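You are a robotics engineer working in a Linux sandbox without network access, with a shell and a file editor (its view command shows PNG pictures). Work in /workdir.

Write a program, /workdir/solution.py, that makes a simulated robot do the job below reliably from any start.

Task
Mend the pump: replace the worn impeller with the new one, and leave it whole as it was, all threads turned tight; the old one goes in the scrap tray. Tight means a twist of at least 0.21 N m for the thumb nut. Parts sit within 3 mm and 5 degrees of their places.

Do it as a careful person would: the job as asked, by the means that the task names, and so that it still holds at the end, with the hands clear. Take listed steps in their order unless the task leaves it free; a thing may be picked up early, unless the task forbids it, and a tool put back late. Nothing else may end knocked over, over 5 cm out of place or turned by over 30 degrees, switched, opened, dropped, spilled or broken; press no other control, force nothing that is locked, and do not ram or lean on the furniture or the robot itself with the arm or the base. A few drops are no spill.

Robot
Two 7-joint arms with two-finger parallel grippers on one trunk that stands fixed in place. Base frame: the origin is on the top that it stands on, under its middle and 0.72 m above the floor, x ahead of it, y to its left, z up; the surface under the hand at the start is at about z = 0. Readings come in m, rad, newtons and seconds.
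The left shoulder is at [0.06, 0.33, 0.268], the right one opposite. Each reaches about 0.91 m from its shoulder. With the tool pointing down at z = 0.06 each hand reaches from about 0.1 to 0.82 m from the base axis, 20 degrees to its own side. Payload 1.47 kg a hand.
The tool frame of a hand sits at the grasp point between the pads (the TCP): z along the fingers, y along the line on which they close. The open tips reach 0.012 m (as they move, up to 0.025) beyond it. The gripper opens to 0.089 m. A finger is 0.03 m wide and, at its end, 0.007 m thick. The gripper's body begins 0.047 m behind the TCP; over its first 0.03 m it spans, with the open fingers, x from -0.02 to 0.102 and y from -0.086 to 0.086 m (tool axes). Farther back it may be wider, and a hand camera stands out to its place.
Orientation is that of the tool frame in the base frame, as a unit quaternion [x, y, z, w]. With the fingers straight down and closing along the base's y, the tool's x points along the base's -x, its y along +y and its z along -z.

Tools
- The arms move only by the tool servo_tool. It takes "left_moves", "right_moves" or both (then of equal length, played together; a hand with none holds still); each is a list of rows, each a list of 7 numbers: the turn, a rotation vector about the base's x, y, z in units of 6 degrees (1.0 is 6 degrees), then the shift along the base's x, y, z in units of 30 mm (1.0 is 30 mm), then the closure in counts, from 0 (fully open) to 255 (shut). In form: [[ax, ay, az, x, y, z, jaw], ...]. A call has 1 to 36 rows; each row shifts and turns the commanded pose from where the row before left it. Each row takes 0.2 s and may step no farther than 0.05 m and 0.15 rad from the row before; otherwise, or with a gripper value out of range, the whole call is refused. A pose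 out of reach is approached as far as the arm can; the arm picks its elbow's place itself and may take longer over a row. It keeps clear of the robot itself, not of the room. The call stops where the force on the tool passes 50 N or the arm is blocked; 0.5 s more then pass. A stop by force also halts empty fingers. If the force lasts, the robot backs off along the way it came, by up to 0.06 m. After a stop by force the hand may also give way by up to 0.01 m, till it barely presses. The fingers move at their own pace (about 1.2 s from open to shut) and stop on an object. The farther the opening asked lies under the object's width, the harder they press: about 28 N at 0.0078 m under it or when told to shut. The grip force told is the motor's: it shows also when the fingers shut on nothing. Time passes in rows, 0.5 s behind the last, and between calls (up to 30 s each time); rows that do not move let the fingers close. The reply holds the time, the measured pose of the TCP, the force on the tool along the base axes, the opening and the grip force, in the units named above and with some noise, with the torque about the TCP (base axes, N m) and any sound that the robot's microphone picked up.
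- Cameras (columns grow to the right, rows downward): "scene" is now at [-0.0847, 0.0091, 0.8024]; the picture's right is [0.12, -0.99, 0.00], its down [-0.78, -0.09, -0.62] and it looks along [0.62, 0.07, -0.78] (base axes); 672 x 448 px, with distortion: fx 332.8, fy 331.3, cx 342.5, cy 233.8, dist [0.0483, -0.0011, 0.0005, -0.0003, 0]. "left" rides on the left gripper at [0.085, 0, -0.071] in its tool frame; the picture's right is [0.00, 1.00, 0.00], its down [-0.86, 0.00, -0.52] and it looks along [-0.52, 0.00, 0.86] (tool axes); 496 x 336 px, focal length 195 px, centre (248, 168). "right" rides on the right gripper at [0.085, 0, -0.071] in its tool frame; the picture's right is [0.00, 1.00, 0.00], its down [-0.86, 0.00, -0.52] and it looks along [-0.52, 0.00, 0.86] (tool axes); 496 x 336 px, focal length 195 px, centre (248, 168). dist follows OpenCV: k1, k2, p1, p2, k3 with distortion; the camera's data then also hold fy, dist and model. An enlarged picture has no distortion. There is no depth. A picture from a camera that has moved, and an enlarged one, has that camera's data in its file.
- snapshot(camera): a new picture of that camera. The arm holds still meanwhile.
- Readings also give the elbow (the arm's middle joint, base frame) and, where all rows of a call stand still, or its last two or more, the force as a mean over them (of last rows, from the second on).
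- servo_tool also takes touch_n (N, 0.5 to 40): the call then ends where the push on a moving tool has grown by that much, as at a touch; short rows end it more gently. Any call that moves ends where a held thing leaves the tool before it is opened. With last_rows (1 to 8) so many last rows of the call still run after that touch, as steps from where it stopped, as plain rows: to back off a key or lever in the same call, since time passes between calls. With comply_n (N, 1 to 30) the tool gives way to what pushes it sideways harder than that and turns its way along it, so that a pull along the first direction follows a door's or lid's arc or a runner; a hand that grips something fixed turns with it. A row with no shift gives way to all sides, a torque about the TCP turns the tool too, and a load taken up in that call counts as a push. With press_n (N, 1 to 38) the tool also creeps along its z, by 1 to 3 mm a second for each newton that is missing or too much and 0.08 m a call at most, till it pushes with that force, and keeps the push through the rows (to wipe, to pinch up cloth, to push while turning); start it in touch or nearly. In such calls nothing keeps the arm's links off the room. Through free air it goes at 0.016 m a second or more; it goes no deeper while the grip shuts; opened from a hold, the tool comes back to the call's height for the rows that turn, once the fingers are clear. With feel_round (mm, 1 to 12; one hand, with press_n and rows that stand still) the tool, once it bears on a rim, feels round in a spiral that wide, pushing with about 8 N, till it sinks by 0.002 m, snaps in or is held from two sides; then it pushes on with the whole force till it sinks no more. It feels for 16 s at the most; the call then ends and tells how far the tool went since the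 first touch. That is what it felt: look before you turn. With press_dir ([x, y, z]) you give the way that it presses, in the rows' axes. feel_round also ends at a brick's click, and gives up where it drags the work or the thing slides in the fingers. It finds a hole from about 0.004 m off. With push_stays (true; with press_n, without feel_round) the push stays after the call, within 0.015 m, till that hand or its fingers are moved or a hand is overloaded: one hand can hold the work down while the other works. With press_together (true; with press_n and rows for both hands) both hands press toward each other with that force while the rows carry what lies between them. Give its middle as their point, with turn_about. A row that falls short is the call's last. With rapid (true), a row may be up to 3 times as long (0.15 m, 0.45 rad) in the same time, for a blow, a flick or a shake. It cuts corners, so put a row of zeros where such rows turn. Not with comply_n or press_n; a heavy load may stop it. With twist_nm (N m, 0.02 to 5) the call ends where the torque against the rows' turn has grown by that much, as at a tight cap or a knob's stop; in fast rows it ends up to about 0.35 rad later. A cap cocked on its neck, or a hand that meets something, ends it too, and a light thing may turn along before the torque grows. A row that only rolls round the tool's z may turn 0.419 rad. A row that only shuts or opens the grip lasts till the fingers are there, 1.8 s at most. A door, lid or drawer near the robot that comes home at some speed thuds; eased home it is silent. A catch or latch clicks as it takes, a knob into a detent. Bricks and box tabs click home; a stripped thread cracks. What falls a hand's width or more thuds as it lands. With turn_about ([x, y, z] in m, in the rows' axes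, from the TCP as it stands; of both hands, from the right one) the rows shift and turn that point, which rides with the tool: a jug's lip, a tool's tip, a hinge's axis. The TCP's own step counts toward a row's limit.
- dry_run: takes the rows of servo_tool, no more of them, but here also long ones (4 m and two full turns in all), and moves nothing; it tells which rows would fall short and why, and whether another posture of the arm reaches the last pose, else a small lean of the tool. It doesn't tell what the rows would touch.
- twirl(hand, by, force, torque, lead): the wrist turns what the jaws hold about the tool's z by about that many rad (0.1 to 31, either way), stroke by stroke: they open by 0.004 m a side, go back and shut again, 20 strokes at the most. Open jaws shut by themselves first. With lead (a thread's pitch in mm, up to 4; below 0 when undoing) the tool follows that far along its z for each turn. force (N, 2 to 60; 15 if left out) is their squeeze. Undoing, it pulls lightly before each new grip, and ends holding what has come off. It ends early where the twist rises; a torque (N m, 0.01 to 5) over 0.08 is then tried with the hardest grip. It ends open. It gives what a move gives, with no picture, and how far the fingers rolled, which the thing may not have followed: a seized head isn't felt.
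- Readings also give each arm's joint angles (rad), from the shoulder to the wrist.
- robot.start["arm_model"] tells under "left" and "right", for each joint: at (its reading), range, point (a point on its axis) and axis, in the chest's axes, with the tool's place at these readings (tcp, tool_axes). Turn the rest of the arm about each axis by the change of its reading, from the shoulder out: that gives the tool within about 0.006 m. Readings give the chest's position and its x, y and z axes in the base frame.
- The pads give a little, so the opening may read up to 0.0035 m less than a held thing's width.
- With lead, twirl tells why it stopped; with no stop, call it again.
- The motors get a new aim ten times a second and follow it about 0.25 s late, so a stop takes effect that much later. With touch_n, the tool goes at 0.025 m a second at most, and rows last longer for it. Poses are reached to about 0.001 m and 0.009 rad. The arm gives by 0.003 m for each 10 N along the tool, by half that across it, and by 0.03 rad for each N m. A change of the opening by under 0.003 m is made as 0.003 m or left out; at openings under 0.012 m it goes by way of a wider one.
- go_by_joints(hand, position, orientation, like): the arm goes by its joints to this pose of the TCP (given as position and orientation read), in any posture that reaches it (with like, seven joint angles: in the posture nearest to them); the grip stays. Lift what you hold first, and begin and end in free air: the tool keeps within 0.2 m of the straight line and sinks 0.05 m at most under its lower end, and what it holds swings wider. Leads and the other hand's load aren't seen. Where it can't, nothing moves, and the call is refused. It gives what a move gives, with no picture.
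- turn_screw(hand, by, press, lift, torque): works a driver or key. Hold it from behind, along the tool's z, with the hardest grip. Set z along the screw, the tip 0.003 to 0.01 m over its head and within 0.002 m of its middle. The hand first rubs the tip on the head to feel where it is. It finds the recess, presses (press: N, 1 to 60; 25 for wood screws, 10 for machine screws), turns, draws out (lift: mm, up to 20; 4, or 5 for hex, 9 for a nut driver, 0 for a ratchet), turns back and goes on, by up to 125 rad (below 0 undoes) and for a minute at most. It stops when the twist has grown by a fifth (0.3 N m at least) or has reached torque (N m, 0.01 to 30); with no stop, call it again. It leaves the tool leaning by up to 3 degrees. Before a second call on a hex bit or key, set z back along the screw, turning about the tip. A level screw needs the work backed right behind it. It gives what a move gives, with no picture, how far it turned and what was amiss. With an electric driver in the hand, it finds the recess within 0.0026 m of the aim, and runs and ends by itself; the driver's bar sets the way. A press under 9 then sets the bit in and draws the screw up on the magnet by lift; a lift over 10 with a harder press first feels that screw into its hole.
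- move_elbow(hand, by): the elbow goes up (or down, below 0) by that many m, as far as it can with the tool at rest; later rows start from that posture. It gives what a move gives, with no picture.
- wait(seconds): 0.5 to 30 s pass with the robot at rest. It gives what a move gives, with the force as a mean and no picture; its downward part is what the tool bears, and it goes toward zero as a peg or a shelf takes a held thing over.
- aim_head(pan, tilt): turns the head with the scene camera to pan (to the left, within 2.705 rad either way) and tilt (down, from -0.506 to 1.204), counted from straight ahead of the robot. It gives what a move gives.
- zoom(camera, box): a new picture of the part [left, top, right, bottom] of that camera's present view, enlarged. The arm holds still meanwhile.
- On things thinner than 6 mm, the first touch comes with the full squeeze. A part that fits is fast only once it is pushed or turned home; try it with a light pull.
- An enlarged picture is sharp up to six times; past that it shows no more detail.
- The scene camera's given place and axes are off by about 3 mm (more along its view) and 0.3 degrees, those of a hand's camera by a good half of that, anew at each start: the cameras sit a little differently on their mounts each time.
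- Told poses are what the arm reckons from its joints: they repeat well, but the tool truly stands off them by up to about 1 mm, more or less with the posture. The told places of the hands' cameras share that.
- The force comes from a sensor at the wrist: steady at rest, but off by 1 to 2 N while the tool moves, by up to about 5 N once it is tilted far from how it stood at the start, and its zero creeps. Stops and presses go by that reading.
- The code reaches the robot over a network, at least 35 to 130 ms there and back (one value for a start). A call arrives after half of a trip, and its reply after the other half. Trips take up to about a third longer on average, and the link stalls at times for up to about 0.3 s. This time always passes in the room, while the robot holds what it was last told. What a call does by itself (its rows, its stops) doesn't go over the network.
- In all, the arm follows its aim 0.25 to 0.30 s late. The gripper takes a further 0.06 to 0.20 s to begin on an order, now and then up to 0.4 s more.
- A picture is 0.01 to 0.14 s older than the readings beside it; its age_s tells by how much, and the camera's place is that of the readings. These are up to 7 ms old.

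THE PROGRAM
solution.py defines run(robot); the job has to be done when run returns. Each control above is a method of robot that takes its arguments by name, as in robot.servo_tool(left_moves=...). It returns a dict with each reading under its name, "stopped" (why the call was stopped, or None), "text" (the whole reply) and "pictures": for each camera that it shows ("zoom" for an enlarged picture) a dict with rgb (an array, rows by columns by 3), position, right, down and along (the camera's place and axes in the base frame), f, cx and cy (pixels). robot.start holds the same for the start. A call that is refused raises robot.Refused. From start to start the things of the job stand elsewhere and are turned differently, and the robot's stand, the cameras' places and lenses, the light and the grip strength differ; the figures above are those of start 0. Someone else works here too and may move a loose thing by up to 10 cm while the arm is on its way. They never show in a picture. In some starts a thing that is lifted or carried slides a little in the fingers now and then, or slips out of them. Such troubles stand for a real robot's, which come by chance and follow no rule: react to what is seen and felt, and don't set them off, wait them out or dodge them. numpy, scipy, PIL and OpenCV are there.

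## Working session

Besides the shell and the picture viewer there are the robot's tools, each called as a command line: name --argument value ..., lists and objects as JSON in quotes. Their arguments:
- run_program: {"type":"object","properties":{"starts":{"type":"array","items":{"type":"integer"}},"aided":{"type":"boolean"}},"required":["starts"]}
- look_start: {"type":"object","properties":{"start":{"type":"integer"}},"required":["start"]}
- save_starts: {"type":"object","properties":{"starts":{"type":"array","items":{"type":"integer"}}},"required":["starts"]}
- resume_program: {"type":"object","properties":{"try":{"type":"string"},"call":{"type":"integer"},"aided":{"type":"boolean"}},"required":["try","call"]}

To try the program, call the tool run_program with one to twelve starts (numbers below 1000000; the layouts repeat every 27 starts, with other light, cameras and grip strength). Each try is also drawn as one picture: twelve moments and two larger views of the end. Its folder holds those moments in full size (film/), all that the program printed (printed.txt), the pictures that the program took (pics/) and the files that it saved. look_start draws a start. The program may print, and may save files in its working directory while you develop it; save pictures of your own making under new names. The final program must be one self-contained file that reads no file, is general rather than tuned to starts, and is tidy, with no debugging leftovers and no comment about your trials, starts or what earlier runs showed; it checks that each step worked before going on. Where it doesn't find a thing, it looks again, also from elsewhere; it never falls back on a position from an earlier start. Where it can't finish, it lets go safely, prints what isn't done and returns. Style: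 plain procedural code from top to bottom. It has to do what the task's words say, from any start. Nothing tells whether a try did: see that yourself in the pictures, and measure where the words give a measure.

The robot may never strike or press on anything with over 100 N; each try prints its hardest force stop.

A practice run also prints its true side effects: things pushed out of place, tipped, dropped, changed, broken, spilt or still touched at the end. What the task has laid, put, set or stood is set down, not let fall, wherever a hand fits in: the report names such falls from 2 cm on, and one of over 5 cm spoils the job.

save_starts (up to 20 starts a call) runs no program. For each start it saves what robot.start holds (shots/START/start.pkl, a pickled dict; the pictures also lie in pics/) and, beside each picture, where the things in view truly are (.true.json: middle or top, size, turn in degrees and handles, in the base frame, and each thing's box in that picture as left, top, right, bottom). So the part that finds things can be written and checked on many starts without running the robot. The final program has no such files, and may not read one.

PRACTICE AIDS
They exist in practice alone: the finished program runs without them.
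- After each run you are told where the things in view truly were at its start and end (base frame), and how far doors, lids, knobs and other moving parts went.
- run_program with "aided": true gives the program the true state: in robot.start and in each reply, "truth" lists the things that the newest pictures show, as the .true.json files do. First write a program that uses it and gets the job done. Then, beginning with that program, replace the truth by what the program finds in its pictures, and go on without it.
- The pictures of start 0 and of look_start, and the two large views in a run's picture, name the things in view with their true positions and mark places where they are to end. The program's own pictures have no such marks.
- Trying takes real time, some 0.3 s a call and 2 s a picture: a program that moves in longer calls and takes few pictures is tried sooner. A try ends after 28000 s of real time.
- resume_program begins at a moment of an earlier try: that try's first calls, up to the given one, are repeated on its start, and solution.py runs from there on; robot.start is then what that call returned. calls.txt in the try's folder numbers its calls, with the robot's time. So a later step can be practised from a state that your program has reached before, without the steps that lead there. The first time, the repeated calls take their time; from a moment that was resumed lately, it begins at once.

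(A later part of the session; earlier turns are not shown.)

```bash
cd /workdir; cat dev/p2_motion.py
```

```text
# ---------------------------------------------------------------- moving the arms

def call(job, control, **arguments):
    """Use a control of the robot and keep its readings."""
    try:
        reply = getattr(job.robot, control)(**arguments)
    except job.robot.Refused as refusal:
        raise Setback(f"{control} was refused: {refusal}")
    job.now.update(reply)
    return reply


def tool_pose(job, hand):
    return np.array(job.now[hand + "_position"]), Rot.from_quat(job.now[hand + "_orientation"])


def attitude(heading, lean=0.0):
    """Fingers down, the camera on the side `heading`, the fingers leaning toward that side."""
    return Rot.from_euler("ZYX", [heading, -lean, np.pi])


def heading_and_lean(turn):
    across, along = turn.apply([[0, 1, 0], [0, 0, 1]])
    heading = bearing(across) + np.pi / 2
    return heading, np.arctan2(along @ level(heading), -along[2])


def raised(pose, by):
    return pose[0] + by * UP, pose[1]


def spin_joint(job, hand):
    """The last joint's angle, counted anticlockwise as seen from above."""
    return SIDE[hand] * job.now[hand + "_joint angles"][6]


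def stance_of(hand, pose, spin_near=0.0):
    """A pose about the shoulder: azimuth, radius, height, the camera's spin from outward, lean."""
    offset = pose[0] - SHOULDER[hand]
    heading, lean = heading_and_lean(pose[1])
    spin = spin_near + wrap(heading - bearing(offset) - spin_near)
    return np.array([bearing(offset), np.hypot(*offset[:2]), pose[0][2], spin, lean])


def present_stance(job, hand):
    return stance_of(hand, tool_pose(job, hand), spin_joint(job, hand))


def pose_of(hand, stance):
    azimuth, radius, height, spin, lean = stance
    position = SHOULDER[hand] + radius * level(azimuth)
    position[2] = height
    return position, attitude(azimuth + spin, lean)


def sweep(hand, stances):
    """Poses that lead through these stances on arcs about the shoulder."""
    poses = []
    for a, b in zip(stances, stances[1:]):
        change = b - a
        count = int(np.ceil(max(abs(change[0]) / 0.4, abs(change[0] + change[3]) / 0.8, 1e-6)))
        poses += [pose_of(hand, a + change * k / count) for k in range(1, count + 1)]
    return poses


def route(hand, start, goal, height):
    """Up, across at `height` or more, and down to the pose `goal`."""
    end = stance_of(hand, goal)
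    over_start, over_end = start.copy(), end.copy()
    over_start[2], over_end[2] = max(start[2], height), max(end[2], height)
    stances = [start, over_start, over_end, end]
    if start[2] > CRUISE - 0.05:
        stances.insert(2, np.array([end[0], min(max(end[1], 0.3), 0.42), CRUISE - 0.04, end[3], end[4]]))
    return sweep(hand, stances)


def rows_through(job, hand, poses, step=np.inf, turn_step=np.inf):
    rows, (position, turn) = [], tool_pose(job, hand)
    for next_position, next_turn in poses:
        shift, twist = next_position - position, (next_turn * turn.inv()).as_rotvec()
        count = int(np.ceil(max(np.linalg.norm(shift) / step, np.linalg.norm(twist) / turn_step, 1e-6)))
        rows += [[*(twist / count / np.radians(6)), *(shift / count / 0.03), job.jaw[hand]]] * count
        position, turn = next_position, next_turn
    return rows


def roll_rows(job, hand, angle):
    """Rows that turn the upright tool on the spot, anticlockwise as seen from above."""
    count = int(np.ceil(abs(angle) / 0.41 + 1e-6))
    axis = -tool_pose(job, hand)[1].apply(UP)
    return [[*(axis * angle / count / np.radians(6)), 0, 0, 0, job.jaw[hand]]] * count


def jaw_rows(job, hand, opening):
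    job.jaw[hand] = 255 * min(max(1 - opening / FULL_OPENING, 0.0), 1.0)
    return [[0, 0, 0, 0, 0, 0, job.jaw[hand]]]


def first_short_row(job, hand, rows):
    """The index of the first row that the arm could not follow, or None."""
    reply = call(job, "dry_run", **{hand + "_moves": np.array(rows, float).tolist()})
    short = re.search(r"would fall short: rows? (\d+)", reply["text"])
    return int(short.group(1)) - 1 if short else None


def holds(job, hand, part):
    width = job.now[hand + "_gripper_width"]
    return abs(width - part.kind.width) < 0.004 and job.now[hand + "_grip_force"] > 5


def play(job, hand, rows, **guards):
    """Run rows. Tells whether a guard ended them; any other stop is a setback."""
    for first in range(0, len(rows), 36):
        batch = np.array(rows[first:first + 36], float).tolist()
        stopped = call(job, "servo_tool", **{hand + "_moves": batch}, **guards)["stopped"]
        if job.held and not holds(job, hand, job.held):
            part, job.held = job.held, None
            part.at, part.lost = tool_pose(job, hand)[0] * [1, 1, 0], True
            raise Setback(f"the {part.name} slipped out of the fingers")
        if stopped and guards and "asked" in stopped:
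            return True
        if stopped:
            raise Setback(stopped)
    return False


def follow(job, hand, poses, step=0.04):
    """Move through free air and make sure that the hand arrives."""
    play(job, hand, rows_through(job, hand, poses, step, 0.14))
    position, turn = tool_pose(job, hand)
    if np.linalg.norm(position - poses[-1][0]) > 0.006 or (turn * poses[-1][1].inv()).magnitude() > 0.06:
        raise Setback(f"the {hand} hand fell short")


def settle(job, hand, pose):
    """Come to a pose nearby as closely as the arm can."""
    for _ in range(3):
        follow(job, hand, [pose], 0.015)
        if apart(tool_pose(job, hand)[0], pose[0]) < 0.0005:
            break


def feel(job, hand, pose, force, step=0.004):
    """Move slowly toward a pose. Tells whether a push of `force` N came first."""
    return play(job, hand, rows_through(job, hand, [pose], step, 0.05), touch_n=force)


def park(job, hand):
    """Raise an arm and swing it out to its own side."""
    start = present_stance(job, hand)
    high = start.copy()
    high[1], high[2] = min(max(start[1], 0.3), 0.5), CRUISE
    lifted = start.copy()
    lifted[2] = max(start[2], travel_height(job))
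    home = np.array([SIDE[hand] * PARK_AZIMUTH, 0.3, CRUISE + 0.04, 0.0, 0.0])
    follow(job, hand, sweep(hand, [start, lifted, high, home]), 0.048)
    job.hand = None


def take_hand(job, hand):
    """One arm works at a time; the other keeps out of its way."""
    if job.hand not in (None, hand):
        park(job, job.hand)
    job.hand = hand


def travel_height(job, part=None):
    """TCP height at which the fingers, and a part in them, pass over the pump."""
    top = SPOUT_TOP if job.cover is None or job.cover.seated else STUD_TOP + 0.004
    return top + 0.015 + TIP + (part.kind.tips + 0.004 if part else 0.0)


def travel(job, hand, goal):
    poses = route(hand, present_stance(job, hand), goal, travel_height(job, job.held))
    follow(job, hand, poses, 0.03 if job.held else 0.045)
```

```bash
cd /workdir; cat dev/p3_vision.py; cat dev/t3.py; cat dev/geo.py
```

```text
# ---------------------------------------------------------------- pictures

def view_of(picture, mount=None):
    """A picture with its camera; `mount` corrects a hand camera's told place and axes."""
    at = np.array(picture["position"], float)
    axes = np.array([picture["right"], picture["down"], picture["along"]], float)
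    if mount is not None:
        at, axes = at + mount[:3] @ axes, Rot.from_rotvec(mount[3:]).as_matrix().T @ axes
    rgb = np.asarray(picture["rgb"])
    return SimpleNamespace(
        at=at, axes=axes, size=rgb.shape[1::-1], f=np.array([picture["f"], picture.get("fy", picture["f"])]),
        centre=np.array([picture["cx"], picture["cy"]]), dist=np.array(picture.get("dist", np.zeros(5)), float),
        lab=cv2.cvtColor(rgb.astype(np.float32) / 255, cv2.COLOR_RGB2Lab))


def project(view, points):
    local = (points - view.at) @ view.axes.T
    flat = local[..., :2] / np.maximum(local[..., 2:], 1e-3)
    square = np.minimum((flat ** 2).sum(-1, keepdims=True), 4.0)
    return view.centre + view.f * flat * (1 + view.dist[0] * square + view.dist[1] * square ** 2)


def back_project(view, pixel, height):
    """Where the ray through a pixel meets the level plane at `height`."""
    bent = flat = (np.asarray(pixel) - view.centre) / view.f
    for _ in range(5):
        flat = bent / (1 + view.dist[0] * (flat @ flat) + view.dist[1] * (flat @ flat) ** 2)
    ray = np.append(flat, 1.0) @ view.axes
    return view.at + ray * (height - view.at[2]) / min(ray[2], -1e-3)


def pixel_size(view, point):
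    return max((point - view.at) @ view.axes[2], 0.02) / view.f[0]


def in_frame(view, pixels):
    return ((pixels >= 0) & (pixels <= np.array(view.size) - 1)).all(-1)


def sample(image, pixels):
    """Interpolated values of an image at a two-dimensional array of pixels."""
    pixels = np.clip(pixels, -1e4, 1e4).astype(np.float32)
    return cv2.remap(image, pixels[..., 0], pixels[..., 1], cv2.INTER_LINEAR, borderMode=cv2.BORDER_REPLICATE)


def snapshot(job, camera):
    return view_of(call(job, "snapshot", camera=camera)["pictures"][camera], job.mount.get(camera))


def close_up(job, hand, point, radius):
    """An enlarged picture of what lies within `radius` of a point."""
    position, turn = tool_pose(job, hand)
    local = HAND_CAMERA.axes @ (turn.inv().apply(point - position) - HAND_CAMERA.at)
    size = np.array(HAND_CAMERA.size)
    middle = size / 2 + HAND_CAMERA.f * local[:2] / local[2]
    half = np.minimum(size / size[1] * max(HAND_CAMERA.f * radius / local[2], 30), size / 2)
    middle = np.clip(middle, half, size - half)
    box = np.round(np.concatenate([middle - half, middle + half])).astype(int).tolist()
    return call(job, "zoom", camera=hand, box=box)["pictures"]["zoom"]


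def is_red(lab):
    return (lab[..., 1] > 22) & (lab[..., 1] > 0.9 * lab[..., 2])


def is_yellow(lab):
    return (lab[..., 2] > 35) & (lab[..., 2] > 1.8 * lab[..., 1]) & (lab[..., 0] > 35)


def is_brown(lab):
    return (lab[..., 2] > 8) & (lab[..., 1] > 3) & (lab[..., 2] > 1.1 * lab[..., 1]) & (lab[..., 0] < 50) \
        & ~is_yellow(lab)


# ---------------------------------------------------------------- fitting a part's outline

def outline(kind, eye, count=48):
    """Points and tangents of the edges that show from `eye`, all in the part's own frame."""
    points, tangents = [], []
    for x, z, radius, half in kind.rings:
        angles = np.linspace(0, 2 * np.pi, count if radius > 0.005 else count // 2, endpoint=False)
        outward = np.stack([np.cos(angles), np.sin(angles), 0 * angles], 1)
        ring = [x, 0, z] + radius * outward
        faces_eye = ((eye - ring) * outward).sum(1) > 0
        shown = {"all": np.ones(len(ring), bool), "near": faces_eye, "far": ~faces_eye,
                 "flanks": abs(outward[:, 1]) > 0.3, "outer": outward[:, 0] * np.sign(x) > -0.4}[half]
        points.append(ring[shown])
        tangents.append(np.cross(UP, outward[shown]))
    return np.concatenate(points), np.concatenate(tangents)


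def normals(view, points, tangents):
    """Pixels of edge points, and unit vectors across the edge there."""
    pixels = project(view, points)
    along = project(view, points + 1e-4 * tangents) - pixels
    along /= np.maximum(np.linalg.norm(along, axis=-1, keepdims=True), 1e-9)
    return pixels, along[..., ::-1] * [1, -1]


def edge_field(view, kind, blur):
    """Per pixel, the doubled angle of the colour gradient; its length is 1 on a clear edge."""
    image = cv2.GaussianBlur(view.lab * np.float32(kind.tint), (0, 0), blur)
    down, right = np.gradient(image, axis=(0, 1))
    xx, yy, xy = (right * right).sum(-1), (down * down).sum(-1), (right * down).sum(-1)
    faint = 4 * np.median(xx + yy) + ((3.0 if kind is NUT else 0.5) / blur) ** 2
    return np.stack([xx - yy, 2 * xy], -1) / (xx + yy + faint)[..., None]


def outline_scores(view, field, kind, places, turn, hidden=None):
    """How well the picture's edges agree with the part at each of these places, up to 1."""
    points, tangents = outline(kind, turn.inv().apply(view.at - places.mean(0)), 32)
    points, tangents = turn.apply(points), turn.apply(tangents)
    if hidden:
        shown = ~hidden(view, points + places.mean(0))
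        points, tangents = points[shown], tangents[shown]
    scores = []
    for first in range(0, len(places), 10000):
        pixels, across = normals(view, places[first:first + 10000, None] + points, tangents)
        doubled = np.stack([across[..., 0] ** 2 - across[..., 1] ** 2, 2 * across[..., 0] * across[..., 1]], -1)
        scores.append(((sample(field, pixels) * doubled).sum(-1) * in_frame(view, pixels)).mean(1))
    return np.concatenate(scores)


def best_match(view, kind, places, turns, step, hidden=None):
    """The score, place and turn of the best of these guesses, which lie `step` apart."""
    field = edge_field(view, kind, max(1.0, 0.55 * step / pixel_size(view, places.mean(0))))
    scores = np.array([outline_scores(view, field, kind, places, turn, hidden) for turn in turns])
    k, i = np.unravel_index(scores.argmax(), scores.shape)
    return scores[k, i], places[i], turns[k]


def lattice(middle, span, step, axes=((1, 0, 0), (0, 1, 0))):
    offsets = np.arange(-span, span + step / 2, step)
    return middle + np.stack(np.meshgrid(offsets, offsets), -1).reshape(-1, 2) @ np.array(axes, float)


def fit_outline(view, kind, at, turn, freedom, hidden=None):
    """Draw the outline onto the picture's edges.

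    `freedom` tells how far the part may shift along and turn about its own axes.
    Gives its place, its turn and the share of the outline that lies on an edge.
    """
    metres = pixel_size(view, at)
    image = cv2.GaussianBlur(view.lab * np.float32(kind.tint), (0, 0), max(1.0, 0.00015 / metres))
    change = np.zeros(6)

    def moved(by):
        return at + turn.apply(by[:3] * freedom[:3]), turn * Rot.from_rotvec(by[3:] * freedom[3:])

    for reach in (0.0022, 0.0015, 0.001, 0.0007, 0.0007):
        place, pose = moved(change)
        points, tangents = outline(kind, pose.inv().apply(view.at - place), 96)
        world = place + pose.apply(points)
        pixels, across = normals(view, world, pose.apply(tangents))
        shown = in_frame(view, pixels) & (~hidden(view, world) if hidden else True)
        if shown.sum() < 20:
            return at, turn, 0.0
        points, pixels, across = points[shown], pixels[shown], across[shown]
        reach = max(reach / metres, 2.0)
        offsets = np.linspace(-reach, reach, 41)
        probes = pixels[:, None] + offsets[:, None] * across[:, None]
        slope = np.linalg.norm(sample(image, probes + across[:, None]) - sample(image, probes - across[:, None]),
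                               axis=-1)
        peak = (slope * np.exp(-0.5 * (offsets / reach) ** 2)).argmax(1)
        strength = slope[np.arange(len(peak)), peak]
        crest = np.maximum(slope - 0.7 * strength[:, None], 0) * (abs(offsets - offsets[peak, None]) < 3.0) + 1e-9
        found = pixels + across * ((crest * offsets).sum(1) / crest.sum(1))[:, None]
        weight = strength ** 2 / (strength ** 2 + 1.5 ** 2) * (abs(peak - 20) < 20)

        def misses(by):
            place, pose = moved(by)
            return ((project(view, place + pose.apply(points)) - found) * across).sum(1) * metres

        change = least_squares(lambda by: np.concatenate([weight * misses(by) / 0.0003, by * 0.5]), change,
                               loss="cauchy", max_nfev=15).x
    on_edge = (abs(misses(change)) < max(0.0006, metres)) & (weight > 0.35)
    return *moved(change), on_edge.mean()


def behind_fingers(job, hand):
    """A test for points that the hand hides from its own camera."""
    position, turn = tool_pose(job, hand)
    gap = job.now[hand + "_gripper_width"] / 2

    def hidden(view, points):
        rays = points[:, None] + np.linspace(0.01, 0.8, 40)[:, None] * (view.at - points)[:, None]
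        x, y, z = np.moveaxis((rays - position) @ turn.as_matrix(), -1, 0)
        finger = (abs(x) < 0.017) & (z < TIP + 0.002) & (abs(y) > gap - 0.0015) \
            & (abs(y) < gap + 0.012 + 0.7 * (TIP - z))
        return (finger | ((z < -0.045) & (x < 0.04))).any(1)

    return hidden


def fit_standing(view, part, at, span, hidden=None, loose=0.0003):
    """Find an upright part within `span` of `at`; `loose` is the doubt about its height."""
    yaws = part.yaw + (np.radians(np.arange(-8, 9, 2)) if part.kind is COVER else np.zeros(1))
    _, at, turn = best_match(view, part.kind, lattice(at, span, 0.0015), [upright(yaw) for yaw in yaws],
                             0.0015, hidden)
    freedom = np.array([0.005, 0.005, loose, 1e-4, 1e-4, 0.05 if part.kind is COVER else 1e-4]) * \
        [1, 1, 1 if loose > 0.001 else 0.1, 1, 1, 1]
    return fit_outline(view, part.kind, at, turn, freedom, hidden)


def fit_held(view, part, at, turn, hidden):
    """Find a part between the fingers, where it may have slid or tipped; `turn` has its y across them."""
    slides = lattice(at, 0.012, 0.0015, turn.apply([[1, 0, 0], [0, 0, 1]]))
    pivot = (part.kind.tips + 0.008) * UP
    guesses = []
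    for tip in np.radians([0, -5, 5, -10, 10, -16, 16, -23, 23]):
        tipped = turn * Rot.from_euler("y", tip)
        score, place, _ = best_match(view, part.kind, slides + turn.apply(pivot) - tipped.apply(pivot), [tipped],
                                     0.0015, hidden)
        guesses.append((score - 0.1 * abs(tip), place, tipped))
        if tip == 0 and score > 0.75:
            break
    _, at, turn = max(guesses, key=lambda guess: guess[0])
    freedom = np.array([0.004, 0.001, 0.004, 0.003, 0.05, 0.05 if part.kind is COVER else 1e-4])
    return fit_outline(view, part.kind, at, turn, freedom, hidden)


import pickle,sys,time
exec(open('/workdir/dev/p1_head.py').read()+open('/workdir/dev/p2_motion.py').read()+open('/workdir/dev/p3_vision.py').read())
np.set_printoptions(precision=4,suppress=True,linewidth=150)
def draw(view,kind,at,turn,hidden=None):
    im=(cv2.cvtColor(view.lab,cv2.COLOR_Lab2BGR)*255).clip(0,255).astype(np.uint8).copy()
    p,_=outline(kind,turn.inv().apply(view.at-at),96); w=at+turn.apply(p)
    hid=hidden(view,w) if hidden else np.zeros(len(w),bool)
    for q,h in zip(project(view,w),hid): cv2.circle(im,(int(round(q[0]*8)),int(round(q[1]*8))),9,(255,0,255) if h else (0,255,0),-1,cv2.LINE_AA,3)
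    return im
def tile(ims,cols,w=480):
    ims=[cv2.resize(i,(w,w*336//496),interpolation=cv2.INTER_AREA) for i in ims]
    while len(ims)%cols: ims.append(ims[0]*0)
    cv2.imwrite('/workdir/dev/v.png',np.vstack([np.hstack(ims[i:i+cols]) for i in range(0,len(ims),cols)]))
if __name__=='__main__':
  ims=[]
  for n,kind,at,held in [('010_start0/t38',NUT,(0.3,0.16,0),0),('010_start0/c4',COVER,(0.47,0.22,0),0),('010_start0/c0',COVER,(0.45,0.06,0.072),0),('010_start0/w0',IMPELLER,(0.45,0.06,0.052),0),('010_start0/i0',IMPELLER,(0.669,0.108,0),0),('004_start0/a2',NUT,(0.382,0.06,0.08),0),
     ('010_start0/n51',NUT,(0.519,0.061,0.134),1),('010_start0/c2',COVER,(0.45,0.061,0.108),1),('010_start0/w2',IMPELLER,(0.45,0.06,0.104),1)]:
    c,S=pickle.load(open('/workdir/runs/'+n+'.pkl','rb')); job=SimpleNamespace(now=S); v=view_of(c); hid=behind_fingers(job,'left'); part=SimpleNamespace(kind=kind,yaw=0.0); at=np.array(at,float); t=time.time()
    if held: a,tn,q=fit_held(v,part,at,upright(heading_and_lean(tool_pose(job,'left')[1])[0]),hid)
    else: a,tn,q=fit_standing(v,part,at,0.012,hid)
    print(n,(a-at)*1000,np.degrees(tn.as_euler('ZYX')),round(q,2),round(time.time()-t,2)); ims.append(draw(v,kind,a,tn,hid))
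  tile(ims,3,560)
import numpy as np, cv2, pickle, json
from scipy.spatial.transform import Rotation as Rot
np.set_printoptions(precision=4,suppress=True,linewidth=150)
def start(s): return pickle.load(open(f'/workdir/shots/{s}/start.pkl','rb'))
def things(s):
    th={}
    for c in ['scene','left','right']:
        for t in json.load(open(f'/workdir/shots/{s}/pics/000_{c}.true.json'))['things']:
            th.setdefault(t['name'],t)
    return th
def project(c,P):
    d=np.asarray(P,float)-c['position']; z=np.maximum(d@c['along'],1e-3); x=d@c['right']/z; y=d@c['down']/z
    if 'dist' in c:
        k1,k2,p1,p2,k3=c['dist']; r2=np.minimum(x*x+y*y,4); g=1+k1*r2+k2*r2**2+k3*r2**3
        x,y=x*g+2*p1*x*y+p2*(r2+2*x*x),y*g+p1*(r2+2*y*y)+2*p2*x*y
    return np.stack([c['cx']+c['f']*x,c['cy']+c.get('fy',c['f'])*y],-1)
def ray(c,u,v):
    K=np.array([[c['f'],0,c['cx']],[0,c.get('fy',c['f']),c['cy']],[0,0,1]])
    x,y=cv2.undistortPoints(np.array([[[u,v]]],float),K,c.get('dist',np.zeros(5)))[0,0]
    d=c['along']+x*c['right']+y*c['down']; return d/np.linalg.norm(d)
def tri(rays):
    A=sum(np.eye(3)-np.outer(d,d) for o,d in rays); b=sum((np.eye(3)-np.outer(d,d))@o for o,d in rays)
    P=np.linalg.solve(A,b); return P,[round(float(np.linalg.norm(np.cross(P-o,d))),4) for o,d in rays]
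def pumpframe(s):
    t=things(s)['pump cover']; R=Rot.from_euler('z',t['yaw']-180,degrees=True); return np.array([*t['centre'][:2],0]),R
def ortho(c,ctr,half,res,z):
    g=np.arange(-half,half+res/2,res); X,Y=np.meshgrid(ctr[0]+g,ctr[1]+g)
    uv=project(c,np.stack([X,Y,X*0+z],-1)).astype(np.float32)
    return cv2.remap(c['rgb'],uv[...,0],uv[...,1],cv2.INTER_LINEAR)
```

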